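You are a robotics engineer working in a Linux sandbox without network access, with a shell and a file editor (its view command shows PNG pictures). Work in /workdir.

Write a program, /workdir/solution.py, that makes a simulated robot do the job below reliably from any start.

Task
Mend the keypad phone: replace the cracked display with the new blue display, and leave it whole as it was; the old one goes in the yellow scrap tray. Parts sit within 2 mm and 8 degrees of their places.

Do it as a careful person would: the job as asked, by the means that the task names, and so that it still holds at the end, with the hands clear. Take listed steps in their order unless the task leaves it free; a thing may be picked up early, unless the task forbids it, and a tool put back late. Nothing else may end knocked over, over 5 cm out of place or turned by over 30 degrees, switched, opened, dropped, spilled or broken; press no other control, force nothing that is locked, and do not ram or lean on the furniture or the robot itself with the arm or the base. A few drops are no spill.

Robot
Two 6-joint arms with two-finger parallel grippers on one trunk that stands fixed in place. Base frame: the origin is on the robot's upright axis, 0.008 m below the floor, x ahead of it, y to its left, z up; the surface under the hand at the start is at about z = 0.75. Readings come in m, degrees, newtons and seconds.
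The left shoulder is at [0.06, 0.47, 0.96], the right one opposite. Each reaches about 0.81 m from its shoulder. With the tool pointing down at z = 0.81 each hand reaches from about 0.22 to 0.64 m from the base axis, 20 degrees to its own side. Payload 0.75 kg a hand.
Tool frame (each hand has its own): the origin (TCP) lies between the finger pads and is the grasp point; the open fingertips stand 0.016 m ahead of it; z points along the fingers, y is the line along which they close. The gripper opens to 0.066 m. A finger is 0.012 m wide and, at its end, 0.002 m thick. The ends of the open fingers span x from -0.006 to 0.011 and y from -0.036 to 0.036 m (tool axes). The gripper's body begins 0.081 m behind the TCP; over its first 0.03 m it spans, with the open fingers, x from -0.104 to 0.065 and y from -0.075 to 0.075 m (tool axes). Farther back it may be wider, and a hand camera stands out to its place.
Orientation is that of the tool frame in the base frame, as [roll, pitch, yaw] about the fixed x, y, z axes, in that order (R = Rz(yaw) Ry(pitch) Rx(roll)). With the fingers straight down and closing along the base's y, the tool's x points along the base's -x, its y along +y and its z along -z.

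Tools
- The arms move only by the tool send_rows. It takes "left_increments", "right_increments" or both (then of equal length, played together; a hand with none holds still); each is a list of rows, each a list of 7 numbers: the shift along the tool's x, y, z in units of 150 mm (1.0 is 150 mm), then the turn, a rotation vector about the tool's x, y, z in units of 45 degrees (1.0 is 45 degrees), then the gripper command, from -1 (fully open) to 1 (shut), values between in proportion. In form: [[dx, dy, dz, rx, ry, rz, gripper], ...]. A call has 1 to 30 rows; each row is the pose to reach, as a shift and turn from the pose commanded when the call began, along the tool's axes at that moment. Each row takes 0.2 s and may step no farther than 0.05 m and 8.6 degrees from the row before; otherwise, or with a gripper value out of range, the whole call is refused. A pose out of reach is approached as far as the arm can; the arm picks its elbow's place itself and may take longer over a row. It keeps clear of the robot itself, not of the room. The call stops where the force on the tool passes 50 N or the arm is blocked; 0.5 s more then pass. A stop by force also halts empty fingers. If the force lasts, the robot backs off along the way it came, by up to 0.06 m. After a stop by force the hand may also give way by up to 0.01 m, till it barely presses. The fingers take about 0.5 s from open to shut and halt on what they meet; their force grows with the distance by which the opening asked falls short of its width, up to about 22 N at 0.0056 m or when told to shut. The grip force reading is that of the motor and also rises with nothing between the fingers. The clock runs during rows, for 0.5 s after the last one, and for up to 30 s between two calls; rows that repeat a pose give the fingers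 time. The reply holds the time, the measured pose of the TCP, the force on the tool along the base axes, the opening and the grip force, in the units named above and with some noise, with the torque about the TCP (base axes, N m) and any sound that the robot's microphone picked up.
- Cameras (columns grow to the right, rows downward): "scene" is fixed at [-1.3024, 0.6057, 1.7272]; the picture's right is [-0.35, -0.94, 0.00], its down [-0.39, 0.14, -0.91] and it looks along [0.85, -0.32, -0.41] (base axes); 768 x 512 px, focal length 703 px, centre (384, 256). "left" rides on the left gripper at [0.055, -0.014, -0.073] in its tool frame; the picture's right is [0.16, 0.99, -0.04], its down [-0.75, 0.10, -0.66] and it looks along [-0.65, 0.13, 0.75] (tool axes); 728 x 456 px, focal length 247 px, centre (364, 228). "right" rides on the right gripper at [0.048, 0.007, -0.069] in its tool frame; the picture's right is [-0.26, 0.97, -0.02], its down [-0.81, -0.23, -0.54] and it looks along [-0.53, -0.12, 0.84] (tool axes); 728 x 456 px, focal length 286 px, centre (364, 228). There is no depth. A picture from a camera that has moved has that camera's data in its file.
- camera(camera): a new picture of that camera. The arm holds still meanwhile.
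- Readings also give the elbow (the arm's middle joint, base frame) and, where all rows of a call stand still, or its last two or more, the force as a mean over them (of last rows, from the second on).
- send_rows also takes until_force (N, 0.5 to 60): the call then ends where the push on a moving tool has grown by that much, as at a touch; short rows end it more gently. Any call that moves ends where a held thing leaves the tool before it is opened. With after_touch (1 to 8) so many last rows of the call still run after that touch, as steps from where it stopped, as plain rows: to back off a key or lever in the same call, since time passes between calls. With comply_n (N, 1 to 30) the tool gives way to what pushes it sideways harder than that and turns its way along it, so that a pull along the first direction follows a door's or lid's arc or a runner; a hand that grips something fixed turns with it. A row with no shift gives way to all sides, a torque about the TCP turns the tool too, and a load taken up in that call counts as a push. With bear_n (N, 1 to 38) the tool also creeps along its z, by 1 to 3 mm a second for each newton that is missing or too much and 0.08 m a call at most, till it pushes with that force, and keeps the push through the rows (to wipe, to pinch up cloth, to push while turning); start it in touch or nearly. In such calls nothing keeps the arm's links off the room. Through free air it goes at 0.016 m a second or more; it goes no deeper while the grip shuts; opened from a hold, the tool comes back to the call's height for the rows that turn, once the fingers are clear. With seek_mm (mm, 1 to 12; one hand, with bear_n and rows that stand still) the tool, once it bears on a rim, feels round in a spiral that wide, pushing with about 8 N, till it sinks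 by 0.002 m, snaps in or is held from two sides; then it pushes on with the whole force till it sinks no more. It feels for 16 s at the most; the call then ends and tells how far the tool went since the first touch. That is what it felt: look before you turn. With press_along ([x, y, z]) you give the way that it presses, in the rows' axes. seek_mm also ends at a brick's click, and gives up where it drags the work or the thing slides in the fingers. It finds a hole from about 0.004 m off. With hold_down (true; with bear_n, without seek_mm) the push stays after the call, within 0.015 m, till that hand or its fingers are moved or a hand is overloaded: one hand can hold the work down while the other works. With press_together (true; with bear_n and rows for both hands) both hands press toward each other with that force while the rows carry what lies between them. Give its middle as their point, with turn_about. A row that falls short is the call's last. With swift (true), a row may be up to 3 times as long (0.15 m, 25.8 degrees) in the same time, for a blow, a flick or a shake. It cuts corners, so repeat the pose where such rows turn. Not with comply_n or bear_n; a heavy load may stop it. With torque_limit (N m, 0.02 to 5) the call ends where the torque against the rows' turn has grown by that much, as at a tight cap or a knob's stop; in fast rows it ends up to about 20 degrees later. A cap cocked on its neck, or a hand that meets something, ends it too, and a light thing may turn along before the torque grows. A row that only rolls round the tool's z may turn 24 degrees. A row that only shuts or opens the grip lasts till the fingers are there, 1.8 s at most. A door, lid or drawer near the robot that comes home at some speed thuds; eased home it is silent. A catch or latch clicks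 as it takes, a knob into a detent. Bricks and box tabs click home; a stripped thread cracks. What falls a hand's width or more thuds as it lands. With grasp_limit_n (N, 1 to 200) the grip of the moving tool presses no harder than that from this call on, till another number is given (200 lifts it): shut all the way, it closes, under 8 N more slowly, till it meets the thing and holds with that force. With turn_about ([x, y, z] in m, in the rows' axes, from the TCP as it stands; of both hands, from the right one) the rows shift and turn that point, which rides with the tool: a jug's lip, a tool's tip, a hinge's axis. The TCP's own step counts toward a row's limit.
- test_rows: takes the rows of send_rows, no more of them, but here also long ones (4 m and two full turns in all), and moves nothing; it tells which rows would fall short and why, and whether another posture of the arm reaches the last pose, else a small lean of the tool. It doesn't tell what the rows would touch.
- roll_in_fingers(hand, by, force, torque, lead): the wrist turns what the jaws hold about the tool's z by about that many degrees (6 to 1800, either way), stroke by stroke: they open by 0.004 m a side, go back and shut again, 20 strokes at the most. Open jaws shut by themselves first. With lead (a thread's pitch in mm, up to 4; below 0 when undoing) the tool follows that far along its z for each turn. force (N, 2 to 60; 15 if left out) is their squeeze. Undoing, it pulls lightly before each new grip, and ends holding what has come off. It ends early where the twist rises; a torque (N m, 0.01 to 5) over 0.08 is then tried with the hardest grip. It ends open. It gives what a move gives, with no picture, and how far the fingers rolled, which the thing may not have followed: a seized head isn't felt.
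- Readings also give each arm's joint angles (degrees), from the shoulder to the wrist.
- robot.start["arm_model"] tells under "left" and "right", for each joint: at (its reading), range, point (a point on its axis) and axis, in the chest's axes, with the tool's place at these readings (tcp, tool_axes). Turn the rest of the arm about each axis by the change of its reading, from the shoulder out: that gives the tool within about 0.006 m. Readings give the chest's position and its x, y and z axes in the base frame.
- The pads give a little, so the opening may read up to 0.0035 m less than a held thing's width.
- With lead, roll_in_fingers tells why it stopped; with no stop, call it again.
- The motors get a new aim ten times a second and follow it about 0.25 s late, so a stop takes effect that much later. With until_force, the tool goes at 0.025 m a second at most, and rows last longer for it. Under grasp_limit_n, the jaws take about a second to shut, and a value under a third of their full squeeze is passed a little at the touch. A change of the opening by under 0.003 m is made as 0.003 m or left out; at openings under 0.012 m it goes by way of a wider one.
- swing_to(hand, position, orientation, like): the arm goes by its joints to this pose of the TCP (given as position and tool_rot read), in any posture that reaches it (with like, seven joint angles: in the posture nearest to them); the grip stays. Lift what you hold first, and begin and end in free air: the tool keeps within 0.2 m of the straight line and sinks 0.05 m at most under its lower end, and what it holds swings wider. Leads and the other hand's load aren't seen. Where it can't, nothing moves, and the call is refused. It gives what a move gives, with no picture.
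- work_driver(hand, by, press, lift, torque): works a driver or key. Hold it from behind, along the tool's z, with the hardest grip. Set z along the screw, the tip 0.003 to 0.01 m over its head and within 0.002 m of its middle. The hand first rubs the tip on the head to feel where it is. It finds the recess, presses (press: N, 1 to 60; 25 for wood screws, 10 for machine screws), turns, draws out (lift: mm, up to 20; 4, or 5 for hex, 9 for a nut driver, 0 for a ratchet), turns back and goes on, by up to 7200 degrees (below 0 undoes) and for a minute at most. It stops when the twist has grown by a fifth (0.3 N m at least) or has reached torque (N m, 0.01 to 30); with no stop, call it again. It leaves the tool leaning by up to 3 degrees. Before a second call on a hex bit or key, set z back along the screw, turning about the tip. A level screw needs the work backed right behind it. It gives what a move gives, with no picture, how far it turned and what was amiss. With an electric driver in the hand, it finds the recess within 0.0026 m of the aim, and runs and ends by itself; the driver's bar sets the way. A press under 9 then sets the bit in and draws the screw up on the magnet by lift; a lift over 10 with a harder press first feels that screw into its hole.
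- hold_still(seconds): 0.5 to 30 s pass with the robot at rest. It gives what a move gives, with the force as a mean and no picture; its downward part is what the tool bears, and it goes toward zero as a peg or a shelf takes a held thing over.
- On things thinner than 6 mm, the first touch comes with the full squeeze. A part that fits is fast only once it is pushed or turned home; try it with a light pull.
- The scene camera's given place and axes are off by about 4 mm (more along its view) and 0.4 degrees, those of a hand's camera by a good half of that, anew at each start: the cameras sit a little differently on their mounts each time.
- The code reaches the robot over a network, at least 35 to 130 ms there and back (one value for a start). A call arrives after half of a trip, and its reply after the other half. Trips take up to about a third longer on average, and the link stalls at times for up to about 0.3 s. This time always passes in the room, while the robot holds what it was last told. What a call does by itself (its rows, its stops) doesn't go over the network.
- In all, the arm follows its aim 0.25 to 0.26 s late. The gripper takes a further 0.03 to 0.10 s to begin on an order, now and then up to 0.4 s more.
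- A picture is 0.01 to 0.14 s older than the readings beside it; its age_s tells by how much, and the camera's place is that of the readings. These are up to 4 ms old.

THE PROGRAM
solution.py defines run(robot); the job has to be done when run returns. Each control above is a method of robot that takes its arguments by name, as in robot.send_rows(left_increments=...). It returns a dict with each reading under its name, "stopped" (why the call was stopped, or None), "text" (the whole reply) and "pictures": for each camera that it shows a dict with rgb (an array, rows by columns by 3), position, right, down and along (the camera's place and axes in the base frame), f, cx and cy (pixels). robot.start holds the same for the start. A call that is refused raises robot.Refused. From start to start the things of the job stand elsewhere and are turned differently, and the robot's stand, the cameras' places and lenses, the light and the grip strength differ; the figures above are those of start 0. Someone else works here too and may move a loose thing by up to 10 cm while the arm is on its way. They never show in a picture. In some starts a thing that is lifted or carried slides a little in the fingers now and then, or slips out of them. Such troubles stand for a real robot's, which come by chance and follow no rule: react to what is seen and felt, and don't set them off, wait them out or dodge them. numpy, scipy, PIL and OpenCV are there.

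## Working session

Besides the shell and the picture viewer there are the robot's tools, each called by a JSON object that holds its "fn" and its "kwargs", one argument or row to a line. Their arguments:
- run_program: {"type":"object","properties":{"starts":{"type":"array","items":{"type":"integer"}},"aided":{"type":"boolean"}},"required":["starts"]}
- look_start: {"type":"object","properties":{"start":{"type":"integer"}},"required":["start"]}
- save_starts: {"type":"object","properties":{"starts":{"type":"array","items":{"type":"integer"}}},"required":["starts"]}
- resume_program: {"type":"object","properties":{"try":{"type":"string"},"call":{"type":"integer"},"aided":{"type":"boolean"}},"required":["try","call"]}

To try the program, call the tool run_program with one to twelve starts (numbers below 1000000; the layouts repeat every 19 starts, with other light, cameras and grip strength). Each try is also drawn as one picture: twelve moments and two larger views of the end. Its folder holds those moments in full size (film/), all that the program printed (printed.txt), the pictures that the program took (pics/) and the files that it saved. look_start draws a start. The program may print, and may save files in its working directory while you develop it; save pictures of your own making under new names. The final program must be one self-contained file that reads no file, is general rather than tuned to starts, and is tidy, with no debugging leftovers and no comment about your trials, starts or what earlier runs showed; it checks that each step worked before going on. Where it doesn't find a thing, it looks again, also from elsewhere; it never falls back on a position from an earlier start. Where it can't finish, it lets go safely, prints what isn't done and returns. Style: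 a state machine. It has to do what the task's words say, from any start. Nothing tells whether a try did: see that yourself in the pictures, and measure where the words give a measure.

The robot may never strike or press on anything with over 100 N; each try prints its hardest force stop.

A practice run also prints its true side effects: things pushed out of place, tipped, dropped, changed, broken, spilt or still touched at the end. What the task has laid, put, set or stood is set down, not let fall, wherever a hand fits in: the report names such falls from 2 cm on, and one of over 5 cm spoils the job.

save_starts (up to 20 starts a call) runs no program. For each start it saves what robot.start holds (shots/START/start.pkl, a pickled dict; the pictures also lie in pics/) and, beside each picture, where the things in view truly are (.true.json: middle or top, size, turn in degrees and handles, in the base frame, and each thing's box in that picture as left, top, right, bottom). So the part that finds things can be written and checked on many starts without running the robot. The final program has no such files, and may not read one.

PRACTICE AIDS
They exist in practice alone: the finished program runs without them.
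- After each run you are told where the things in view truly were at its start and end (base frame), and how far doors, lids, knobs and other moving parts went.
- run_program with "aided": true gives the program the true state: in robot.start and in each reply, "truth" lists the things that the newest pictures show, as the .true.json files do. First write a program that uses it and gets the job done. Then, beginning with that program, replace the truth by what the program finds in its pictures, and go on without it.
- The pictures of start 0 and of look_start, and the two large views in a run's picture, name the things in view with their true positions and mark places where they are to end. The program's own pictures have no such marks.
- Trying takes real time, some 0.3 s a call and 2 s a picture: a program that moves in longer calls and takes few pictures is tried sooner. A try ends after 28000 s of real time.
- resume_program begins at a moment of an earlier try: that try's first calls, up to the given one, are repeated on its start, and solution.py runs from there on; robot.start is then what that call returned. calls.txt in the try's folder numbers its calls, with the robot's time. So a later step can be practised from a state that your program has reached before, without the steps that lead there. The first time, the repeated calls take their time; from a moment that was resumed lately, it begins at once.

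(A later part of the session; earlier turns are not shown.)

```bash
cd /workdir && cat src/a_geom.py src/b_shapes.py src/c_things.py
```

```text
import copy
import enum
import itertools

import cv2
import numpy as np
from scipy.spatial.transform import Rotation

MM = 0.001
DEG = np.pi / 180


class Setback(Exception):
    """A step did not work out, but may be tried again."""


# ---------------------------------------------------------------- geometry
# Poses are 4 x 4 matrices; most helpers also take whole stacks of them.

inv = np.linalg.inv
norm = np.linalg.norm


def pose(axes=np.eye(3), origin=np.zeros(3)):
    axes, origin = np.asarray(axes, float), np.asarray(origin, float)
    out = np.zeros(np.broadcast_shapes(axes.shape[:-2], origin.shape[:-1]) + (4, 4))
    out[..., :3, :3], out[..., :3, 3], out[..., 3, 3] = axes, origin, 1
    return out


def rotation(vector):
    vector = np.asarray(vector, float)
    return Rotation.from_rotvec(vector.reshape(-1, 3)).as_matrix().reshape(vector.shape + (3,))


def square_axes(rows):
    return Rotation.from_matrix(np.array(rows, float).T).as_matrix()


def shift(x=0.0, y=0.0, z=0.0):
    return pose(origin=[x, y, z])


def spin(x=0.0, y=0.0, z=0.0):
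    return pose(rotation([x, y, z]))


def origin_of(frame):
    return frame[..., :3, 3]


def yaw_of(frame):
    return np.arctan2(frame[1, 0], frame[0, 0])


def tilt_of(frame):
    return np.arccos(np.clip(frame[2, 2], -1, 1))


def levelled(frame):
    return shift(*origin_of(frame)) @ spin(z=yaw_of(frame))


def carried(frame, points):
    return points @ np.swapaxes(frame[..., :3, :3], -1, -2) + frame[..., None, :3, 3]


def nudged(frame, step):
    """The frame shifted by step[:3] and turned about its own origin by step[3:]."""
    return pose(rotation(step[..., 3:]) @ frame[..., :3, :3], origin_of(frame) + step[..., :3])


def gap(start, goal):
    """The step that nudges start onto goal."""
    turn = Rotation.from_matrix(goal[:3, :3] @ start[:3, :3].T).as_rotvec()
    return np.concatenate([origin_of(goal) - origin_of(start), turn])


def wrapped(angle):
    return (angle + np.pi) % (2 * np.pi) - np.pi


def robust_fit(misses, values, spread, width, rounds):
    """Values that bring misses(values), in pixels, near zero.

    Misses far beyond width are ignored; each value is expected within its spread of zero.
    """
    for _ in range(rounds):
        miss = misses(values)
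        slope = np.stack([(misses(values + 1e-3 * d) - miss) * 1e3 for d in np.diag(spread)])
        weighted = slope * 4 / (1 + (miss / width) ** 2) ** 2
        values = values - spread * np.linalg.solve(weighted @ slope.T + np.eye(len(values)),
                                                   weighted @ miss + values / spread)
    return values


# ---------------------------------------------------------------- what the things look like
# Proportions in nominal mm; the true size is measured anew each time. A thing's frame lies
# in the middle of its top, with x toward the earpiece and z up.

# Weights on log(red, green, blue) that rise from a mark's surroundings to the mark.
RED = (1.3, -1.3, 0.0)
GREEN = (-1.6, 1.6, 0.0)
BLUE = (-1.3, 0.0, 1.3)
GOLD = (1.3, 0.0, -1.3)
PALE = (2.4, -1.2, 0.0)
DARK = (-0.8, -0.8, -0.8)
BLACK = (1.0, -2.5, 0.0)


class Outline:
    """A rounded rectangle. With a wall it is a solid (> 0) or a hole (< 0) that deep."""

    def __init__(self, x, y, z, length, width, radius, hue, wall=0.0):
        angles = (np.arange(4)[:, None] + np.linspace(0, 1, 7)).ravel() * np.pi / 2
        outward = np.stack([np.cos(angles), np.sin(angles), 0 * angles], 1)
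        corners = np.repeat([(1, 1, 0), (-1, 1, 0), (-1, -1, 0), (1, -1, 0)], 7, axis=0)
        ring = corners * [length / 2 - radius, width / 2 - radius, 0] + radius * outward + [x, y, z]
        closed = np.hstack([ring, outward])[np.r_[:len(ring), 0]]
        way = np.r_[0, np.cumsum(norm(np.diff(closed[:, :3], axis=0), axis=1))]
        count = 2 * int(np.sqrt(length + width) * 2.2)
        stops = (np.arange(count) + 0.5) * way[-1] / count
        samples = np.stack([np.interp(stops, way, column) for column in closed.T], 1)
        self.points, self.outward = samples[:, :3] * MM, samples[:, 3:]
        self.ring, self.hue, self.wall = ring * MM, hue, wall * MM


def disc(x, y, z, radius, hue):
    return Outline(x, y, z, 2 * radius, 2 * radius, radius, hue)


def less(hue):
    return tuple(-weight for weight in hue)


class Shape:
    """Points along edges that show in a picture."""

    def __init__(self, points, along, hues, walls):
        self.points, self.along, self.hues, self.walls = points, along, hues, walls

    @classmethod
    def of(cls, outlines):
        counts = [len(o.points) for o in outlines]
        return cls(np.vstack([o.points for o in outlines]),
                   np.cross([0, 0, 1], np.vstack([o.outward for o in outlines])),
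                   np.repeat([o.hue for o in outlines], counts, axis=0),
                   np.repeat([o.wall for o in outlines], counts))

    def fields(self):
        return self.points, self.along, self.hues, self.walls

    def __add__(self, other):
        return Shape(*map(np.concatenate, zip(self.fields(), other.fields())))

    def __getitem__(self, chosen):
        return Shape(*(field[chosen] for field in self.fields()))

    def scaled(self, scale):
        return Shape(self.points * scale, self.along, self.hues, self.walls * scale[2])

    def moved(self, frame):
        return Shape(carried(frame, self.points), self.along @ frame[:3, :3].T, self.hues, self.walls)

    def seen_from(self, eye):
        """The edge points: at the foot of each wall that faces the eye, else at its top."""
        facing = np.sum((eye[..., None, :] - self.points) * np.cross(self.along, [0, 0, 1]), -1)
        return self.points - ((facing * self.walls > 0) * np.abs(self.walls))[..., None] * [0, 0, 1]


PLATE = Shape.of([Outline(0, 0, -11.3, 169.7, 105.2, 6.4, BLACK, 8.5)])
HOLDER = PLATE[np.abs(PLATE.points[:, 1]) > 36 * MM] + Shape.of(
    [disc(x, y, -9.7, 3.8, PALE) for x in (-75.7, 75.7) for y in (-43.4, 43.4)])
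KEYPAD_POCKET = Shape.of([Outline(-33.7, 0, 0, 50, 43.4, 0.5, GREEN, -2)] + [
    disc(x, y, -1.6, 2.5, RED) for x in (-15.6, -25.6, -34.2, -42.8, -51.4) for y in (-13.1, 0, 13.1)])
DISPLAY_POCKET = Shape.of([Outline(23.5, 0, 0, 46.8, 39, 0.5, GREEN, -2)])
DISPLAY_OUTLINES = [Outline(0, 0, 0, 46, 38, 1, PALE), Outline(-20, 0, 0, 4.8, 30.1, 0.3, GOLD)]
HOLDER_SIZE = np.array([170, 105, 10]) * MM
TABLE_LEVEL = -21.5 * MM
CLOSED_LEVEL = 10 * MM


class Part:
    """A loose part: its looks, size (length, width, height), seat in the phone, depth of grasp and kind of fit."""

    def __init__(self, name, scale, outlines, key, size, seat, depth, clicks=False):
        self.name, self.clicks, self.shape = name, clicks, Shape.of(outlines).scaled(scale)
        self.key = key[0], np.multiply(key[1], scale) * MM
        self.size, self.depth = np.multiply(size, scale) * MM, depth * scale[2] * MM
        self.seat = shift(*np.multiply((seat[0], 0, seat[1]), scale) * MM)
        self.seated = self.shape.moved(self.seat)
        self.frame = None
        self.shape.tag = name  #DEV

    def grasp(self, quarters, lean):
        """The hand in the part's frame, turned by so many quarters and leaning about the line of the pinch."""
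        return shift(z=4.9 * MM * abs(np.sin(lean)) - self.depth) @ spin(z=quarters * np.pi / 2) @ spin(y=-lean) @ DOWN

    def corners(self):
        return carried(self.frame, self.size * list(itertools.product((-0.5, 0.5), (-0.5, 0.5), (-1, 0))))


def make_parts(scale):
    cover = Part("front cover", scale,
                 [Outline(0, 0, 0, 126, 51.6, 8.8, RED, 11),
                  Outline(25.7, 0, -0.7, 38.2, 35.6, 2.9, less(RED), -0.8),
                  Outline(-32.4, 0, -0.7, 44.7, 38.6, 2.1, less(RED), -0.8)],
                 key=(RED, (-2, 0, 0)), size=(126, 52, 10), seat=(0, 10), depth=5.5, clicks=True)
    keypad = Part("keypad", scale,
                  [Outline(15.5, 13.1, 0, 7.9, 10.1, 2.6, GREEN), Outline(15.5, -13.1, 0, 7.9, 10.1, 2.6, RED),
                   Outline(-11.5, 0, 0, 5.3, 3.7, 1.5, DARK), Outline(-20, 0, 0, 5.3, 3.7, 1.8, DARK)],
                  key=(RED, (15.5, -13.1, 0)), size=(54, 42, 11), seat=(-31, 9.45), depth=7.7)
    clamp = Part("display clamp", scale,
                 [Outline(0, 0, 0, 50.2, 44.2, 1.7, PALE), Outline(2.6, 0, 0, 38.5, 35.3, 0.5, less(PALE), -0.4),
                  Outline(29.4, 0, 1.2, 4, 13, 1.9, GOLD)],
                 key=(GOLD, (29.4, 0, 1.2)), size=(66, 44, 6), seat=(22.9, 6), depth=4, clicks=True)
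    old = Part("cracked display", scale, DISPLAY_OUTLINES,
               key=(GOLD, (-20, 0, 0)), size=(46, 38, 6), seat=(23.3, 4.5), depth=3)
    new = Part("new display", scale, DISPLAY_OUTLINES + [Outline(3.2, 0, 0, 39, 36, 0.3, BLUE)],
               key=(GOLD, (-20, 0, 0)), size=(46, 38, 6), seat=(23.3, 4.5), depth=3)
    return cover, keypad, clamp, old, new
```

```bash
cd /workdir && cat src/d_view.py src/e_arm.py
```

```text
# ---------------------------------------------------------------- pictures

class Sighting:
    """Where a shape was fitted, the share of it in view, and the share of that which matched."""

    def __init__(self, frame, in_view, matched):
        self.frame, self.in_view, self.matched = frame, in_view, matched

    def __bool__(self):
        return bool(self.in_view > 0.4 and self.matched > 0.55)


class View:
    """One picture of a hand camera."""

    def __init__(self, arm, picture):
        self.arm, self.opening = arm, arm.opening
        self.joints = arm.solve(camera_frame(picture) @ inv(arm.mount), arm.joints)
        self.rgb = cv2.GaussianBlur(np.asarray(picture["rgb"], np.float32), (0, 0), 0.6)
        self.log = np.log(self.rgb + 12)
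        self.focal = picture["f"]
        self.centre = np.array([picture["cx"], picture["cy"]]) - 0.5
        self.refresh()

    def refresh(self):
        """Take over the arm's present calibration, and mask the fingers."""
        self.hand = self.arm.hand_at(self.joints)
        self.eye = self.hand @ self.arm.eye_in_hand()
        self.clear = np.zeros(self.rgb.shape[:2], np.float32)
        self.clear[4:-4, 4:-4] = 1
        for side in (1, -1):
            self.cover(carried(self.hand, finger_corners(self.opening, side, 75 * MM)))

    def cover(self, points, clear=0):
        hull = cv2.convexHull(np.clip(self.project(points), -3000, 3000).astype(np.int32))
        cv2.fillConvexPoly(self.clear, hull, clear)
        cv2.polylines(self.clear, [hull], True, 0, 7)

    def project(self, points, eye=None):
        local = carried(inv(self.eye if eye is None else eye), points)
        return self.centre + self.focal * local[..., :2] / np.maximum(local[..., 2:], MM)

    def cast(self, pixels, height):
        """Where the rays through these pixels meet a level plane."""
        rays = np.c_[(pixels - self.centre) / self.focal, np.ones(len(pixels))] @ self.eye[:3, :3].T
        return origin_of(self.eye) + rays * (height - self.eye[2, 3]) / np.minimum(rays[:, 2:], -1e-3)

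    @staticmethod
    def sample(image, pixels):
        flat = pixels.reshape(-1, 2).astype(np.float32)
        sheet = np.resize(flat, (len(flat) // 1024 + 1, 1024, 2))
        values = cv2.remap(image, sheet, None, cv2.INTER_LINEAR, borderMode=cv2.BORDER_REPLICATE)
        return values.reshape((-1,) + image.shape[2:])[:len(flat)].reshape(pixels.shape[:-1] + image.shape[2:])

    def trace(self, shape, frame):
        """The shape's edge points, their pixels, and the outward direction at each."""
        eye = inv(frame) @ self.eye
        points = shape.seen_from(origin_of(eye))
        pixels = self.project(points, eye)
        along = self.project(points + shape.along * MM, eye) - pixels
        outward = along[..., ::-1] * [-1, 1] / (norm(along, axis=-1, keepdims=True) + 1e-9)
        return points, pixels, outward

    def likeness(self, shape, frames, slack):
        """For each frame, the mean contrast across the shape's edges, slack pixels to each side."""
        _, pixels, outward = self.trace(shape, frames)
        step = self.sample(self.log, pixels - slack * outward) - self.sample(self.log, pixels + slack * outward)
        contrast = np.clip(np.sum(step * shape.hues, -1), -0.3, 1)
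        return np.where(self.sample(self.clear, pixels) > 0.5, contrast, 0.15).mean(-1)

    def edges(self, shape, frame, slack):
        """The true edges within slack pixels of the shape's, and how many of these are in view."""
        points, pixels, outward = self.trace(shape, frame)
        way = np.arange(-2 * slack - 6, 2 * slack + 7) / 2
        line = pixels[:, None] + way[:, None] * outward[:, None]
        beside = outward[:, None, ::-1] * [-1, 1]
        colour = sum(self.sample(self.rgb, line + k * beside) for k in (-1, 0, 1)) / 3
        level = np.sum(np.log(colour + 12) * shape.hues[:, None], -1)
        step = (level[:, 3:-9] - level[:, 9:-3]) * (1 - 0.5 * (way[6:-6] / slack) ** 2)
        best = step.argmax(1) + 6
        near = colour[np.arange(len(best))[:, None], best[:, None] + np.arange(-5, 6)]
        change = np.sum((near[:, 2:] - near[:, :-2]) * (near[:, 8:9] - near[:, 2:3]), -1)
        change = np.maximum(change - 0.4 * change[:, 2:-2].max(1, keepdims=True), 0) + 1e-9
        offset = way[best] + change @ np.arange(-2, 2.5, 0.5) / change.sum(1)
        visible = self.sample(self.clear, pixels) > 0.99
        sharp = visible & (step.max(1) > 0.22)
        return Edges(self, points[sharp], (pixels + offset[:, None] * outward)[sharp], outward[sharp]), visible.sum()

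    def fit(self, shape, guess, spread, slacks=(8, 5, 3, 2, 2)):
        """Fit a shape near a guess; spread holds the expected errors: across, in height, in tilt, in yaw."""
        spread = np.array(spread)[[0, 0, 1, 2, 2, 3]]
        step = np.zeros(6)
        for slack in slacks:
            edges, visible = self.edges(shape, nudged(guess, step), slack)
            step = robust_fit(lambda s: edges.misses(inv(nudged(guess, s)) @ self.eye),
                              step, spread, slack ** 1.3 / 3, 3)
        frame = nudged(guess, step)
        hits = np.sum(np.abs(edges.misses(inv(frame) @ self.eye)) < 1)
        return Sighting(frame, visible / len(shape.points), hits / max(visible, 1))

    def search(self, shape, key, heights, near, radius, spread):
        """Look for a level shape. key is a hue and a point of the shape that has it."""
        hue, anchor = key
        pixels = np.argwhere((self.log @ np.float32(hue) > 0.55) & (self.clear > 0))[:, ::-1]
        turns = rotation(np.arange(0, 360, 5)[:, None] * [0, 0, DEG])
        order = np.argsort(np.arange(len(shape.points)) * 0.618034 % 1)
        leads = []
        for height in heights:
            spots = self.cast(pixels, height)
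            spots = spots[norm(spots[:, :2] - near[:2], axis=1) < radius]
            if not len(spots):
                continue
            spots = spots[np.unique(np.round(spots / (3 * MM)), axis=0, return_index=True)[1]]
            spots = spots[np.argsort(norm(spots - origin_of(self.eye), axis=1))[:2000]]
            frames = pose(turns, spots[:, None] - turns @ anchor).reshape(-1, 4, 4)
            for count, kept in ((10, 3000), (40, 200), (len(order), 1)):
                distance = norm(origin_of(frames) - origin_of(self.eye), axis=1)
                slack = np.maximum(2 * MM * self.focal / distance, 1.8)[:, None, None]
                score = self.likeness(shape[order[:count]], frames, slack)
                frames = frames[np.argsort(-score)[:kept]]
            leads.append((score.max(), frames[0]))
        leads.sort(key=lambda lead: -lead[0])
        found = [self.fit(shape, frame, spread, (5, 4, 3, 2, 2)) for _, frame in leads[:3]]
        return max(found, key=lambda s: (bool(s), s.matched * s.in_view ** 0.3), default=None)


class Edges:
    """Points of a shape, with the edges that were found for them in a view."""

    def __init__(self, view, points, pixels, outward):
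        self.view, self.points, self.pixels, self.outward = view, points, pixels, outward

    def misses(self, eye, scale=1.0):
        return np.sum((self.view.project(self.points * scale, eye) - self.pixels) * self.outward, -1)


def camera_frame(picture):
    return pose(square_axes([picture["right"], picture["down"], picture["along"]]), picture["position"])


def finger_corners(opening, side, length):
    """A finger's far, inner edge from above down to the tip, and its near, outer edge back up."""
    far, near, outer = np.array([(-4.9, -0.13, 0), (4.9, -0.13, 0), (4.9, 2.0, 0)]) * MM
    corners = np.array([far + np.multiply((-0.35, 0.095, -1), length), far, near,
                        outer, outer + np.multiply((0.205, 0.43, -1), length)])
    return (corners + [0, opening / 2, 0]) * [1, side, 1]


def finger_shape(opening):
    points, along = [], []
    for side in (1, -1):
        corners = finger_corners(opening, side, 20 * MM)
        for first in (0, 1, 3):
            edge = corners[first + 1] - corners[first]
            points += [corners[first] + share * edge for share in np.linspace(0.15, 0.85, 10)]
            along += [-side * edge / norm(edge)] * 10
    return Shape(np.array(points), np.array(along), np.tile(DARK, (60, 1)), np.zeros(60))


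# ---------------------------------------------------------------- an arm

JOINTS = [0, 1, 3, 4, 5, 6]
FULL_OPENING = 0.066
TIP = shift(3.0 * MM, 0, 15.1 * MM)          # the hand's frame: between the very ends of the fingers
DOWN = spin(y=np.pi)
GRIPPER_CORNERS = np.array([(-107, 0, -110), (62, 0, -110), (35, 75, -110), (35, -75, -110)]) * MM
TRUNK_FRONT = 0.19
# Calibration: joint offsets, sag under gravity, and the camera's error on its mount.
CALIBRATION_SPREAD = np.array([2 * DEG] * 6 + [1 * DEG] * 3 + [3 * MM] * 3 + [0.3 * DEG] * 3)
# A joint comes to rest about DROOP off its aim, and short of it by PLAY in the direction it was going.
DROOP = np.radians([0, 0.7, -0.2, 0, 0.1, 0])
PLAY = np.radians([0.13, 0.8, 0.25, 0.22, 0.2, 0.2])
STIFFNESS = np.array([150, 300, 250, 100, 200, 10])     # N m per radian
# Turns per metre of rise for the joints that an upright move would leave idle within their play.
IDLE_TURNS = np.radians([16, 0, -40, 0, 0, 24])
RUN_UP = 14 * MM
STEP = 2 * MM


class Arm:
    """Kinematics, calibration and basic moves. Poses are those of the fingertips, as they truly are."""

    def __init__(self, robot, name):
        self.robot, self.name = robot, name
        start = robot.start
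        model = start["arm_model"][name]
        chest = pose(square_axes(start["chest axes"]), start["chest position"])
        axes = np.array(model["axis"])[JOINTS] @ chest[:3, :3].T
        self.axes = axes / norm(axes, axis=1, keepdims=True)
        self.pivots = carried(chest, np.array(model["point"])[JOINTS])
        self.limits = np.radians(model["range"])[JOINTS]
        self.zero = np.radians(model["at"])[JOINTS]
        self.rest = chest @ pose(square_axes(model["tool_axes"]), model["tcp"]) @ TIP
        self.wrist = carried(inv(self.rest), self.pivots[4:5])
        self.length = norm(self.pivots[2] - self.pivots[1]) + norm(self.pivots[4] - self.pivots[2])
        self.calibration, self.base = np.zeros(15), np.eye(4)
        self.joints, self.sounds = self.zero, []
        self.read(start)
        self.aim, self.grip, self.droop = self.joints, -1.0, DROOP
        self.goal = self.foot = self.rise = self.give = None
        self.mount = inv(self.forward(self.joints)) @ camera_frame(start["pictures"][name])

    # Kinematics

    def forward(self, joints):
        turns = rotation((joints - self.zero)[..., None] * self.axes)
        links = pose(turns, self.pivots - np.einsum("...ij,...j->...i", turns, self.pivots))
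        hand = self.rest
        for joint in range(5, -1, -1):
            hand = links[..., joint, :, :] @ hand
        return hand

    def jacobian(self, joints):
        hands = self.forward(joints + 1e-5 * np.eye(7, 6))
        turns = Rotation.from_matrix(hands[:6, :3, :3] @ hands[6, :3, :3].T).as_rotvec()
        return np.hstack([origin_of(hands[:6]) - origin_of(hands[6]), turns]).T * 1e5

    def solve(self, hand, joints):
        for _ in range(30):
            error = gap(self.forward(joints), hand)
            if np.abs(error).max() < 1e-6:
                break
            slope = self.jacobian(joints)
            step = np.linalg.solve(slope.T @ slope + 1e-4 * np.eye(6), slope.T @ error)
            joints = joints + step * min(1, 0.25 / (np.abs(step[:5]).max() + 1e-9))
        return np.append(joints[:5], wrapped(joints[5]))

    def sag(self, joints, calibration):
        levers = np.sin(np.cumsum(joints[..., [1, 2, 4]], -1))
        moments = levers @ [[0.7, 0, 0], [0.5, 1, 0], [0.1, 0.2, 1]]
        return calibration[:6] + (moments * calibration[6:9]) @ np.eye(6)[[1, 2, 4]]

    def hand_at(self, joints):
        return self.base @ self.forward(joints + self.sag(joints, self.calibration))

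    def joints_for(self, hand, near=None):
        near = self.joints if near is None else near
        true = self.solve(inv(self.base) @ hand, near)
        return true - self.sag(true - self.sag(true, self.calibration), self.calibration)

    def eye_in_hand(self, calibration=None):
        calibration = self.calibration if calibration is None else calibration
        return nudged(self.mount, calibration[..., 9:])

    @property
    def hand(self):
        return self.hand_at(self.joints)

    @property
    def shoulder(self):
        return carried(self.base, self.pivots)[1]

    def spare_reach(self, hand):
        return self.length - norm(carried(hand, self.wrist)[..., 0, :] - self.shoulder, axis=-1)

    def strain(self, hands):
        """How awkward each of these poses is for fine work; infinite where it can't be done."""
        outward = (origin_of(hands) - self.shoulder)[..., :2]
        twist = np.abs(wrapped(np.arctan2(-hands[..., 1, 0], -hands[..., 0, 0])
                               - np.arctan2(outward[..., 1], outward[..., 0])))
        spare = self.spare_reach(hands)
        clear = carried(hands, GRIPPER_CORNERS)[..., 0].min(-1) > TRUNK_FRONT
        return np.where(clear & (spare > 20 * MM) & (twist < 163 * DEG),
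                        (40 * MM / np.maximum(spare, MM)) ** 2 + (1 + hands[..., 0, 0]), np.inf)

    # Talking to the robot

    def read(self, reply):
        name = self.name
        axes = Rotation.from_euler("xyz", reply[name + "_tool_rot"], degrees=True).as_matrix()
        self.joints = self.solve(pose(axes, reply[name + "_position"]) @ TIP,
                                 np.radians(reply[name + "_joint angles"])[JOINTS])
        self.force = np.array(reply[name + "_contact_force"])
        self.opening = reply[name + "_grip_width"]

    def look(self):
        return View(self, self.robot.camera(camera=self.name)["pictures"][self.name])

    def send(self, hands, aim):
        """Run through these poses, one a row; the last belongs to the joint angles aim."""
        last = self.forward(self.aim)
        for chunk in np.array_split(np.array(hands), (len(hands) + 21) // 22):
            steps = TIP @ inv(last) @ chunk @ inv(TIP)
            turns = Rotation.from_matrix(steps[:, :3, :3]).as_rotvec() / (45 * DEG)
            rows = np.c_[origin_of(steps) / 0.15, turns, np.full(len(steps), self.grip)]
            reply = self.robot.send_rows(**{self.name + "_increments": rows.tolist()})
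            self.read(reply)
            self.sounds += [sound for sound in ("snap", "pop") if sound in str(reply.get("heard"))]
            if reply["stopped"] or "out of reach" in reply["text"]:
                self.aim = self.joints
                raise Setback(f"the {self.name} arm was stopped: {reply['stopped'] or 'out of reach'}")
            last = chunk[-1]
        self.aim = aim

    # Moves

    def steer(self, *aims):
        self.send(self.forward(np.array(aims)), aims[-1])

    def glide(self, aim, pace):
        """Go straight to new joint aims, pace metres a row, turning the wrist the way its limits allow."""
        ends = origin_of(self.forward(np.array([self.aim, aim])))
        axes = self.forward(np.linspace(self.aim, aim, 21))[:, :3, :3]
        turn = 20 * Rotation.from_matrix(axes[1:] @ np.swapaxes(axes[:-1], 1, 2)).magnitude().max()
        count = int(max(norm(ends[1] - ends[0]) / pace, turn / (7 * DEG))) + 2
        hands = pose(self.forward(np.linspace(self.aim, aim, count))[:, :3, :3], np.linspace(*ends, count))
        self.send(list(hands[1:]) + [hands[-1]], aim)

    def go(self, hand, pace=0.03):
        """Go to a pose, to within a few mm."""
        if self.spare_reach(hand) < 5 * MM:
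            raise Setback(f"the {self.name} arm can't reach there")
        goal = self.joints_for(hand)
        aim = goal - self.droop + np.clip(goal - self.joints, -PLAY, PLAY)
        self.glide(np.clip(aim, self.limits[:, 0] + DEG, self.limits[:, 1] - DEG), pace)

    def set_fingers(self, opening):
        self.grip = float(np.clip(1 - 2 * opening / FULL_OPENING, -1, 1))
        self.steer(*[self.aim] * 4)

    # Fine moves, along the upright line through a goal

    def aim_at(self, goal):
        self.goal, self.foot = goal, self.joints_for(goal)
        slope = self.jacobian(self.foot)[:3]
        self.rise = IDLE_TURNS.copy()
        self.rise[[1, 3, 4]] = np.linalg.solve(slope[:, [1, 3, 4]], [0, 0, 1] - slope @ IDLE_TURNS)
        self.give = slope[2] / STIFFNESS

    @property
    def height(self):
        return self.hand[2, 3] - self.goal[2, 3]

    @property
    def off_line(self):
        return norm(gap(self.hand, self.goal)[:2])

    def on_line(self, height, way):
        """The aim that brings the hand to this height, going up (way 1) or down (way -1)."""
        return self.foot + height * self.rise - self.droop + way * PLAY * np.sign(self.rise)

    def settle(self, height, tolerance, tries=6):
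        """Come down to this height, the same way each time, and learn the droop until the line is met."""
        for attempt in range(tries):
            if self.off_line > 5 * MM or abs(self.height - height) > RUN_UP:
                self.glide(self.on_line(height + RUN_UP, 1), 0.02)
            self.steer(*[self.on_line(height + share * RUN_UP, 1) for share in (0.3, 0.7, 1)],
                       *[self.on_line(height + share * RUN_UP, -1) for share in np.linspace(1, 0, 8)])
            error = self.joints - self.foot - height * self.rise
            self.droop = self.droop + np.clip(error, -DEG, DEG) * (0.7 if self.off_line > 1.5 * MM else 0.3)
            dbg('settle', self, height)  #DEV
            if self.off_line < tolerance * (1 + attempt / tries) and abs(self.height - height) < 2 * MM:
                break

    def creep(self, height, force):
        """Go to this height in short steps, leaning straight on what is in the way with up to this force."""
        way, effort = np.sign(height - self.height), 0.0
        while way * (height - self.height) > 0.6 * MM and effort < force + 5:
            start = self.height
            step = min(way * (height - start) / 2, STEP)
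            self.steer(self.on_line(start + way * step, way) + way * effort * self.give)
            dbg('creep %.1f' % effort, self, start + way * step)  #DEV
            if way * (self.height - start) > 0.25 * MM:
                effort *= 0.8
            elif -way * self.force[2] < force:
                effort += 0.6 + min(effort / 2, 2.5)
            else:
                break

    def vantage(self, point, distance, yaw, lean=0.0, roll=0.0):
        """A pose that shows the point between the fingertips; it leans back as far as reach demands."""
        eye = origin_of(self.eye_in_hand())
        ahead = eye + ([6 * MM, 0, 0] - eye) * (1 - distance / eye[2])
        hand = spin(z=yaw) @ spin(x=roll) @ spin(y=-lean) @ DOWN @ shift(*-ahead)
        axis = np.cross(point - self.shoulder, [0, 0, 1])
        for tilt in np.arange(0, 45, 2) * DEG:
            leaning = pose(rotation(axis / norm(axis) * tilt), point) @ hand
            if self.spare_reach(leaning) > 25 * MM:
                break
        return leaning

    # Calibration

    def finger_edges(self, views):
        """The open fingers' outline, which stands out in the mean of several views."""
        mean = copy.copy(views[0])
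        mean.rgb = np.mean([view.rgb for view in views], axis=0)
        mean.log, mean.clear = np.log(mean.rgb + 12), np.ones_like(mean.clear)
        shape = finger_shape(mean.opening)
        offsets = np.array(list(itertools.product(range(-6, 7), range(-6, 7), range(-14, 15, 2)))) * MM
        frames = mean.eye @ pose(origin=offsets) @ inv(mean.eye) @ mean.hand
        guess = frames[mean.likeness(shape, frames, 2.0).argmax()]
        sighting = mean.fit(shape, guess, (3 * MM, 3 * MM, 0.4 * DEG, 0.4 * DEG), (3, 2, 2))
        if not sighting:
            raise Setback(f"the {self.name} camera doesn't show its fingers clearly")
        return mean.edges(shape, sighting.frame, 2)[0]

    def calibrate(self, views, frames, shape):
        """Adjust joints and camera until all views agree on one level shape. Gives its pose and growth."""
        edges = [view.edges(shape, frame, 2)[0] for view, frame in zip(views, frames)]
        fingers = self.finger_edges(views)
        joints = np.array([view.joints for view in views])
        start = levelled(inv(self.base) @ frames[-1])

        def unpack(values):
            calibration, step, growth, wobble = np.split(values, [15, 19, 21])
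            frame = nudged(start, np.r_[step[:3], 0, 0, step[3]])
            return calibration, frame, 1 + growth[[0, 0, 1]], wobble.reshape(-1, 6)

        def misses(values):
            calibration, frame, growth, wobble = unpack(values)
            eye = self.eye_in_hand(calibration)
            eyes = inv(frame) @ self.forward(joints + self.sag(joints, calibration) + wobble) @ eye
            return np.concatenate([e.misses(at, growth) for e, at in zip(edges, eyes)] + [fingers.misses(eye)])

        spread = np.r_[CALIBRATION_SPREAD, [0.1] * 6, [0.06 * DEG] * joints.size]
        values = np.r_[self.calibration, np.zeros(len(spread) - 15)]
        for width in (200, 1):
            values = robust_fit(misses, values, spread, width, 3)
        if np.median(np.abs(misses(values))) > 0.6:
            raise Setback(f"the views of the {self.name} camera don't agree")
        self.calibration, frame, growth, _ = unpack(values)
        self.residual = np.median(np.abs(misses(values)))  #DEV
        self.base = np.eye(4)
        for view in views:
            view.refresh()
        return frame, growth
```

```bash
cd /workdir && cat src/f_table.py src/g_job.py
```

```text
# ---------------------------------------------------------------- the table

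CELL = 4 * MM
TRAY_SIZE = np.array([105, 80, 20]) * MM
TRAY_FLOOR = 4 * MM


def box_mean(cells, size, yaw):
    """For each cell, the mean over a box of this size and yaw around it."""
    reach = np.arange(-25, 26) * CELL
    local = np.stack(np.meshgrid(reach, reach, indexing="ij"), -1) @ spin(z=yaw)[:2, :2]
    box = np.all(np.abs(local) <= size[:2] / 2, -1)
    return cv2.filter2D(np.float32(cells), -1, np.float32(box) / box.sum(), borderType=cv2.BORDER_CONSTANT)


class Table:
    """A map of the table top: where it is bare, and where it is yellow."""

    def __init__(self, height):
        self.height = height
        x, y = np.meshgrid(np.arange(0.18, 0.68, CELL), np.arange(-0.6, 0.6, CELL), indexing="ij")
        self.points = np.stack([x, y, np.full_like(x, height)], -1)
        self.forget()

    def forget(self):
        self.bare = np.zeros(self.points.shape[:2], bool)
        self.yellow = np.zeros(self.points.shape[:2])

    def colours(self, view, height):
        pixels = view.project(self.points + [0, 0, height])
        steep = norm(self.points - origin_of(view.eye), axis=-1) < 1.7 * (view.eye[2, 3] - self.height)
        return (steep & (view.sample(view.clear, pixels) > 0.99), *np.moveaxis(view.sample(view.log, pixels), -1, 0))

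    def note_bare(self, view):
        seen, red, green, _ = self.colours(view, 0)
        if seen.any():
            greenish = seen & (green - red > np.percentile((green - red)[seen], 85) - 0.11)
            self.bare |= greenish & (green > np.median(green[greenish]) - 0.7)

    def note_yellow(self, view):
        votes = []
        for height in (TRAY_FLOOR, TRAY_SIZE[2]):
            seen, red, green, blue = self.colours(view, height)
            votes.append(seen * np.where((green - blue > 0.45) & (np.abs(red - green - 0.15) < 0.3), 1, -1))
        votes = np.min(votes, axis=0)
        self.yellow = np.where(votes != 0, votes, self.yellow)

    def under(self, frame, size):
        local = carried(inv(levelled(frame)), self.points)
        return np.all(np.abs(local[..., :2]) <= size[:2] / 2, -1)

    def tray(self):
        """The middle of the tray's floor, with x along its long side; None if it is not on the map."""
        yaws = np.arange(0, 180, 10) * DEG
        scores = np.array([box_mean(self.yellow, TRAY_SIZE, yaw) for yaw in yaws])
        if scores.max() < 0.3:
            return None
        turn, row, column = np.nonzero(scores > scores.max() - 0.04)
        yaw = np.angle(np.exp(2j * yaws[turn]).sum()) / 2
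        return shift(*self.points[row, column].mean(0)) @ shift(z=TRAY_FLOOR) @ spin(z=yaw)

    def spots(self, size, taken):
        """Poses on the table at which a box of this size finds room."""
        free = (cv2.medianBlur(np.uint8(self.bare), 3) > 0) & ~taken
        return np.concatenate([pose(spin(z=yaw)[:3, :3], self.points[box_mean(free, size, yaw) > 0.999])
                               for yaw in np.arange(-90, 91, 15) * DEG])


# ---------------------------------------------------------------- the job

# Expected errors of a guessed pose: across, in height, in tilt and in yaw.
ROUGH = (15 * MM, 20 * MM, 3 * DEG, 10 * DEG)
LYING = (6 * MM, 6 * MM, 0.7 * DEG, 8 * DEG)
LOOSE = (3 * MM, 3 * MM, 4 * DEG, 4 * DEG)
CLOSE = (2 * MM, 2 * MM, 0.5 * DEG, 1 * DEG)
# Views of the closed phone for calibration: distance, yaw, lean and roll.
FAR_VIEWS = [(0.14, 0, 0, 0), (0.12, 40, 5, 0), (0.12, -40, 5, 0)]
NEAR_VIEWS = [(0.06, -60, 0, 0), (0.06, 0, 0, 14), (0.07, 0, 20, 0), (0.06, 0, 0, -14), (0.06, 60, 0, 0)]
CARRY_HEIGHT = 44 * MM
TOUCH, PULL, PUSH = 2.5, 30, 36         # newtons
MOST_SETBACKS = 7


class Place(enum.Enum):
    TABLE = "on the table"
    TRAY = "in the scrap tray"
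    PHONE = "in the phone"


class State(enum.Enum):
    FIND_PHONE, CALIBRATE, SURVEY, PLAN, TAKE, PARK, SCRAP, INSERT, PRESS, CHECK, NEXT, RECOVER, SEARCH, FINISH, GIVE_UP, END = range(16)


class Job:
    """The state machine: each state is the method of its name, and gives the next state."""

    def __init__(self, robot):
        self.robot = robot
        self.arms = [Arm(robot, "left"), Arm(robot, "right")]
        self.high = min(arm.hand[2, 3] for arm in self.arms)
        self.set_scale(np.array([0.97, 0.97, 0.88]))
        self.main = self.arm = self.phone = self.table = self.tray = self.board = None
        self.grasp = self.width = self.then = None
        self.setbacks = 0

    def set_scale(self, scale):
        self.scale = scale
        self.cover, self.keypad, self.clamp, self.old, self.new = self.parts = make_parts(scale)
        self.closed = HOLDER.scaled(scale) + self.cover.seated + self.keypad.seated
        self.todo = [(self.cover, Place.TABLE), (self.keypad, Place.TABLE), (self.clamp, Place.TABLE),
                     (self.old, Place.TRAY), (self.new, Place.PHONE), (self.clamp, Place.PHONE),
                     (self.keypad, Place.PHONE), (self.cover, Place.PHONE)]

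    @property
    def part(self):
        return self.todo[0][0]

    def run(self, state=State.FIND_PHONE):
        while state is not State.END:
            dbg_state(self, state)  #DEV
            try:
                state = getattr(self, state.name.lower())()
            except (Setback, self.robot.Refused) as trouble:
                print(f"Setback: {trouble}")
                self.setbacks += 1
                if state in (State.FINISH, State.GIVE_UP):
                    state = State.END
                elif self.setbacks > MOST_SETBACKS:
                    state = State.GIVE_UP
                else:
                    state = State.FIND_PHONE if self.board is None else State.RECOVER

    # Getting about

    def withdraw(self, arm):
        aside = shift(0.30, 0.75 * arm.shoulder[1], self.high) @ DOWN
        if norm(gap(arm.hand, aside)[:3]) > 0.03:
            arm.go(shift(z=np.clip(self.high - 0.2 - arm.hand[2, 3], 0.03, 0.08)) @ arm.hand)
            arm.go(aside, pace=0.04)

    def use(self, arm):
        self.arm = arm
        self.withdraw(self.arms[arm is self.arms[0]])

    def travel(self, goal, above=20 * MM):
        """Go low over the things to a point above the goal."""
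        arm, level = self.arm, self.table.height + CARRY_HEIGHT
        if arm.hand[2, 3] < level - 3 * MM:
            arm.go(shift(z=level - arm.hand[2, 3]) @ arm.hand, pace=0.008)
        arm.go(shift(z=max(level - goal[2, 3], above)) @ goal, pace=0.02)
        arm.aim_at(goal)

    def overviews(self, arm):
        self.use(arm)
        for y in (0.02, 0.18, 0.34):
            arm.go(shift(0.29, np.sign(arm.shoulder[1]) * y, self.table.height + 0.22) @ spin(y=10 * DEG) @ DOWN)
            yield arm.look()

    # Finding things

    def sight_phone(self, view, heights, near, radius):
        return view.search(self.closed, (RED, np.array([0, 0, CLOSED_LEVEL])), heights, near, radius, ROUGH)

    def first_views(self):
        for arm in self.arms:
            yield arm.look()
        for x, y in ((0.24, 0.05), (0.24, 0.16), (0.34, 0.05)):
            for arm in self.arms:
                self.use(arm)
                arm.go(shift(x, np.sign(arm.shoulder[1]) * y, self.high) @ DOWN)
                yield arm.look()

    def find_phone(self):
        for view in self.first_views():
            sighting = self.sight_phone(view, self.high - np.arange(0.14, 0.40, 0.02), np.array([0.4, 0]), 0.35)
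            if sighting:
                self.phone = levelled(sighting.frame)
                self.arms.sort(key=lambda arm: norm(arm.shoulder - origin_of(self.phone)))
                self.main = self.arms[0]
                return State.CALIBRATE
        raise Setback("the phone is not to be seen")

    def study_phone(self, arm):
        """Calibrate an arm on the closed phone, whose size is measured on the way. Gives the phone's pose."""
        self.use(arm)
        phone, views, frames = self.phone, [], []
        heading = np.arctan2(*(origin_of(phone) - arm.shoulder)[1::-1])
        for plan in (FAR_VIEWS, NEAR_VIEWS):
            for distance, yaw, lean, roll in plan:
                arm.go(arm.vantage(origin_of(phone), distance, heading / 3 + yaw * DEG, lean * DEG, roll * DEG))
                view = arm.look()
                sighting = view.fit(self.closed, phone, ROUGH) or self.sight_phone(
                    view, phone[2, 3] + np.arange(-0.04, 0.06, 0.012), origin_of(phone), 0.1)
                if sighting:
                    views.append(view)
                    frames.append(sighting.frame)
                    phone = levelled(sighting.frame)
            if len(views) < len(plan) - 1:
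                raise Setback(f"the {arm.name} camera lost sight of the phone")
            for _ in range(2):
                phone, growth = arm.calibrate(views, frames, self.closed)
                self.set_scale(self.scale * growth)
                frames = [view.fit(self.closed, phone, CLOSE).frame for view in views]
        print('   ', arm.name, 'res %.2f' % arm.residual, len(views), 'scale', self.scale * 100, 'phone', origin_of(phone) / MM)  #DEV
        return phone

    def calibrate(self):
        helper = self.arms[1]
        self.phone = seen_by_helper = self.study_phone(helper)
        self.phone = self.study_phone(self.main)
        helper.base = self.phone @ inv(seen_by_helper)
        self.table = Table(self.phone[2, 3] + TABLE_LEVEL * self.scale[2])
        for part in self.parts:
            part.frame = self.phone @ part.seat
        return State.SURVEY

    def spot(self, view, part, near, radius):
        """Look for a part that lies on the table or on something low."""
        heights = self.table.height + part.size[2] + np.array([0, 10, 20, 30]) * MM
        return view.search(part.shape, part.key, heights, near, radius, LYING)

    def map_table(self):
        views = [view for arm in sorted(self.arms, key=lambda arm: arm is not self.arm) for view in self.overviews(arm)]
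        self.table.forget()
        for view in views:
            self.table.note_bare(view)
            self.table.note_yellow(view)
        self.tray = self.table.tray()
        dbg_map(self)  #DEV
        if self.tray is None:
            raise Setback("the scrap tray is not to be seen")
        return views

    def find_in(self, views, part):
        found = list(filter(None, (self.spot(view, part, origin_of(view.hand), 0.32) for view in views)))
        if not found:
            raise Setback(f"the {part.name} is not to be seen")
        part.frame = levelled(max(found, key=lambda sighting: sighting.matched * sighting.in_view).frame)

    def survey(self):
        self.find_in(self.map_table(), self.new)
        self.board = self.new.frame
        return State.PLAN

    def search(self):
        self.find_in(self.map_table(), self.part)
        return State.PLAN

    # Choosing

    def tray_poses(self, arm, grasp):
        """The best pose for the cracked display in the tray, and its cost."""
        yaws = np.arange(0, 360, 15) * DEG
        frames = self.tray @ shift(z=self.old.size[2]) @ pose(rotation(yaws[:, None] * [0, 0, 1]))
        across = (inv(self.tray) @ frames @ grasp)[:, 1, 1] ** 2
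        costs = arm.strain(frames @ grasp) + 1.5 * across
        return frames[costs.argmin()], costs.min()

    def plan(self):
        """Choose arm and grasp; where none serves for the whole way, the part goes by way of the table."""
        part, place = self.todo[0]
        options = []
        square = part.size[0] < FULL_OPENING - 12 * MM and part is not self.keypad
        for arm, quarters, lean in itertools.product(self.arms, range(0, 4, 1 if square else 2), range(-24, 25, 4)):
            grasp = part.grasp(quarters, lean * DEG)
            cost = arm.strain(part.frame @ grasp) + (lean / 10) ** 2 + (quarters > 0)
            if arm is not self.main and norm(gap(part.frame, self.phone @ part.seat)[:3]) < 10 * MM:
                continue
            options.append((cost + 12, arm, quarters, grasp, State.PARK))
            if place is Place.TRAY:
                options.append((cost + self.tray_poses(arm, grasp)[1], arm, quarters, grasp, State.SCRAP))
            if place is Place.PHONE and arm is self.main and quarters == 0:
                options.append((cost + arm.strain(self.phone @ part.seat @ grasp), arm, 0, grasp, State.INSERT))
        cost, arm, quarters, self.grasp, self.then = min(options, key=lambda option: option[0])
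        if np.isinf(cost):
            raise Setback(f"the {part.name} is out of reach")
        print('   ', arm.name, 'cost %.1f' % cost, 'quarters', quarters, 'lean %.0f' % (180 - tilt_of(self.grasp) / DEG), self.then)  #DEV
        self.width = part.size[1 - quarters % 2]
        self.use(arm)
        return State.TAKE

    def free_spot(self):
        """A pose for the part on the bare table, within reach of the arm that needs it next."""
        part, place = self.todo[0]
        table = self.table
        taken = table.under(self.phone, HOLDER_SIZE * self.scale) | table.under(self.board, 2 * self.new.size)
        taken |= np.roll(~table.bare & (table.points[..., 0] > self.phone[0, 3] + 0.08), -9, axis=0)
        for other in self.parts:
            if other is not part:
                taken |= table.under(other.frame, other.size)
        taker = self.main
        if place is Place.TRAY:
            taker = min(self.arms, key=lambda arm: norm(arm.shoulder - origin_of(self.tray)))
        for margin in (16 * MM, 6 * MM, 0):
            room = part.size + 14 * MM + margin + 24 * MM * np.abs(self.grasp[:3, 1])
            frames = table.spots(room, taken) @ shift(z=part.size[2])
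            way = origin_of(frames) - origin_of(self.phone)
            costs = (self.arm.strain(frames @ self.grasp) + 8 * norm(way, axis=1)
                     + np.minimum(*(taker.strain(frames @ part.grasp(0, lean * DEG)) + lean / 10 for lean in (0, 12))))
            if place is Place.TABLE:
                costs += 3 * np.isfinite(self.arms[1].strain(frames @ part.grasp(0, 20 * DEG)))
            if np.isfinite(costs).any() and costs.min() < (np.inf if margin == 0 else 7):
                print('    spot', origin_of(frames[costs.argmin()]) / MM, 'yaw %.0f cost %.1f margin %.0f' % (yaw_of(frames[costs.argmin()]) / DEG, costs.min(), margin / MM))  #DEV
                return frames[costs.argmin()]
        raise Setback(f"there is no room for the {part.name} on the table")

    # Handling

    def holding(self):
        return self.arm.grip > 0.99 and self.arm.opening > self.width / 2

    def expect_held(self):
        if not self.holding():
            raise Setback(f"the {self.part.name} slipped out of the fingers")

    def release(self):
        arm = self.arm
        self.part.frame = levelled(arm.hand @ inv(self.grasp))
        arm.set_fingers(arm.opening + 8 * MM)
        arm.steer(*[arm.on_line(arm.height + rise * MM, 1) for rise in (2, 6, 10, 14)])

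    def take(self):
        arm, part = self.arm, self.part
        self.travel(part.frame @ self.grasp, above=35 * MM)
        arm.set_fingers(self.width + 14 * MM)
        for clearance in (7 * MM, 3 * MM):
            view = arm.look()
            sighting = view.fit(part.shape, part.frame, LYING) or self.spot(view, part, origin_of(part.frame), 0.14)
            if not sighting:
                raise Setback(f"the {part.name} is not where it was")
            moved = gap(part.frame, sighting.frame)
            dbg_fit('take', part.frame, sighting)  #DEV
            part.frame = levelled(sighting.frame)
            if norm(moved[:3]) > 15 * MM or abs(moved[5]) > 15 * DEG:
                return State.PLAN
            arm.aim_at(part.frame @ self.grasp)
            if arm.off_line > 0.8 * MM or arm.height > part.depth + RUN_UP:
                arm.settle(part.depth + clearance, 0.8 * MM)
        arm.creep(0, TOUCH)
        if arm.height > 1.5 * MM:
            raise Setback(f"the fingers didn't get down beside the {part.name}")
        arm.set_fingers(0)
        print('    width %.1f for %.1f' % (arm.opening / MM, self.width / MM), fmt(gap(arm.goal, arm.hand)))  #DEV
        if abs(arm.opening - self.width) > 4 * MM:
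            arm.set_fingers(self.width + 14 * MM)
            raise Setback(f"the fingers didn't shut on the {part.name}")
        self.grasp = inv(part.frame) @ arm.hand
        arm.aim_at(arm.hand)
        arm.creep(part.size[2], PULL)
        if arm.height < 3 * MM:
            self.release()
            raise Setback(f"the {part.name} doesn't come off")
        self.expect_held()
        return self.then

    def set_down(self, frame):
        arm = self.arm
        self.travel(frame @ self.grasp)
        self.expect_held()
        arm.settle(10 * MM, 2.5 * MM)
        arm.creep(-8 * MM, TOUCH)
        self.expect_held()
        print('    touch', fmt(gap(arm.goal, arm.hand)), arm.force)  #DEV
        if arm.height > 5 * MM:
            raise Setback(f"something is in the way of the {self.part.name}")
        self.release()

    def park(self):
        self.set_down(self.free_spot())
        return State.NEXT if self.todo[0][1] is Place.TABLE else State.PLAN

    def scrap(self):
        arm = self.arm
        for _ in range(4):
            self.travel(self.tray_poses(arm, self.grasp)[0] @ self.grasp, above=45 * MM)
            self.table.note_yellow(arm.look())
            before, self.tray = self.tray, self.table.tray()
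            dbg_map(self)  #DEV
            if self.tray is None:
                self.tray = before
                raise Setback("the scrap tray is not where it was")
            frame, cost = self.tray_poses(arm, self.grasp)
            if np.isinf(cost):
                return State.PARK
            if norm(gap(before, self.tray)[:3]) < 12 * MM:
                break
        self.set_down(frame)
        return State.NEXT

    def marks(self, part):
        """What shows where the phone's body is while this part goes in."""
        if part is self.cover:
            return HOLDER.scaled(self.scale)
        return self.clamp.seated if part is self.keypad else KEYPAD_POCKET.scaled(self.scale)

    def insert(self):
        arm, part = self.arm, self.part
        self.travel(self.phone @ part.seat @ self.grasp)
        arm.settle(part.size[2] + 6 * MM, 1 * MM)
        self.expect_held()
        view = arm.look()
        held = view.fit(part.shape, view.hand @ inv(self.grasp), LOOSE)
        dbg_fit('held', view.hand @ inv(self.grasp), held)  #DEV
        if not held:
            raise Setback(f"the {part.name} has shifted in the fingers")
        part.frame, self.grasp = held.frame, inv(held.frame) @ view.hand
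        view.cover(part.corners())
        body = view.fit(self.marks(part), self.phone, CLOSE, (4, 3, 2, 2))
        dbg_fit('body', self.phone, body)  #DEV
        if body and part is not self.cover:
            self.phone = body.frame
        arm.aim_at(self.phone @ part.seat @ self.grasp)
        arm.sounds.clear()
        for attempt in range(6):
            arm.settle(5 * MM, 0.5 * MM)
            arm.creep(-2 * MM, TOUCH)
            print('    peck', fmt(gap(arm.goal, arm.hand)), arm.force, arm.sounds)  #DEV
            if arm.height < (1.5 if part.clicks else 0.6) * MM:
                break
        if part.clicks and "snap" not in arm.sounds:
            arm.creep(-2 * MM, 20)
            print('    push', fmt(gap(arm.goal, arm.hand)), arm.force, arm.sounds)  #DEV
        self.release()
        return State.CHECK

    def check(self):
        arm, part = self.arm, self.part
        arm.set_fingers(FULL_OPENING)
        view = arm.look()
        body = view.fit(self.marks(part), self.phone, CLOSE, (4, 3, 2, 2))
        dbg_fit('body', self.phone, body)  #DEV
        sighting = view.fit(part.shape, body.frame @ part.seat, LOOSE)
        dbg_fit('check', body.frame @ part.seat, sighting); truths('body', part.name[-6:])  #DEV
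        if body:
            self.phone = body.frame
        return State.NEXT

    def next(self):
        self.todo.pop(0)
        self.setbacks = 0
        return State.PLAN if self.todo else State.FINISH

    def recover(self):
        self.arm.go(shift(z=20 * MM) @ self.arm.hand, pace=0.005)
        if self.holding():
            return State.PARK
        return State.SEARCH

    def finish(self):
        for arm in self.arms:
            self.withdraw(arm)
        return State.END

    def give_up(self):
        print("Not done: " + "; ".join(f"{part.name} {place.value}" for part, place in self.todo))
        return State.FINISH


def run(robot):
    Job(robot).run()
```

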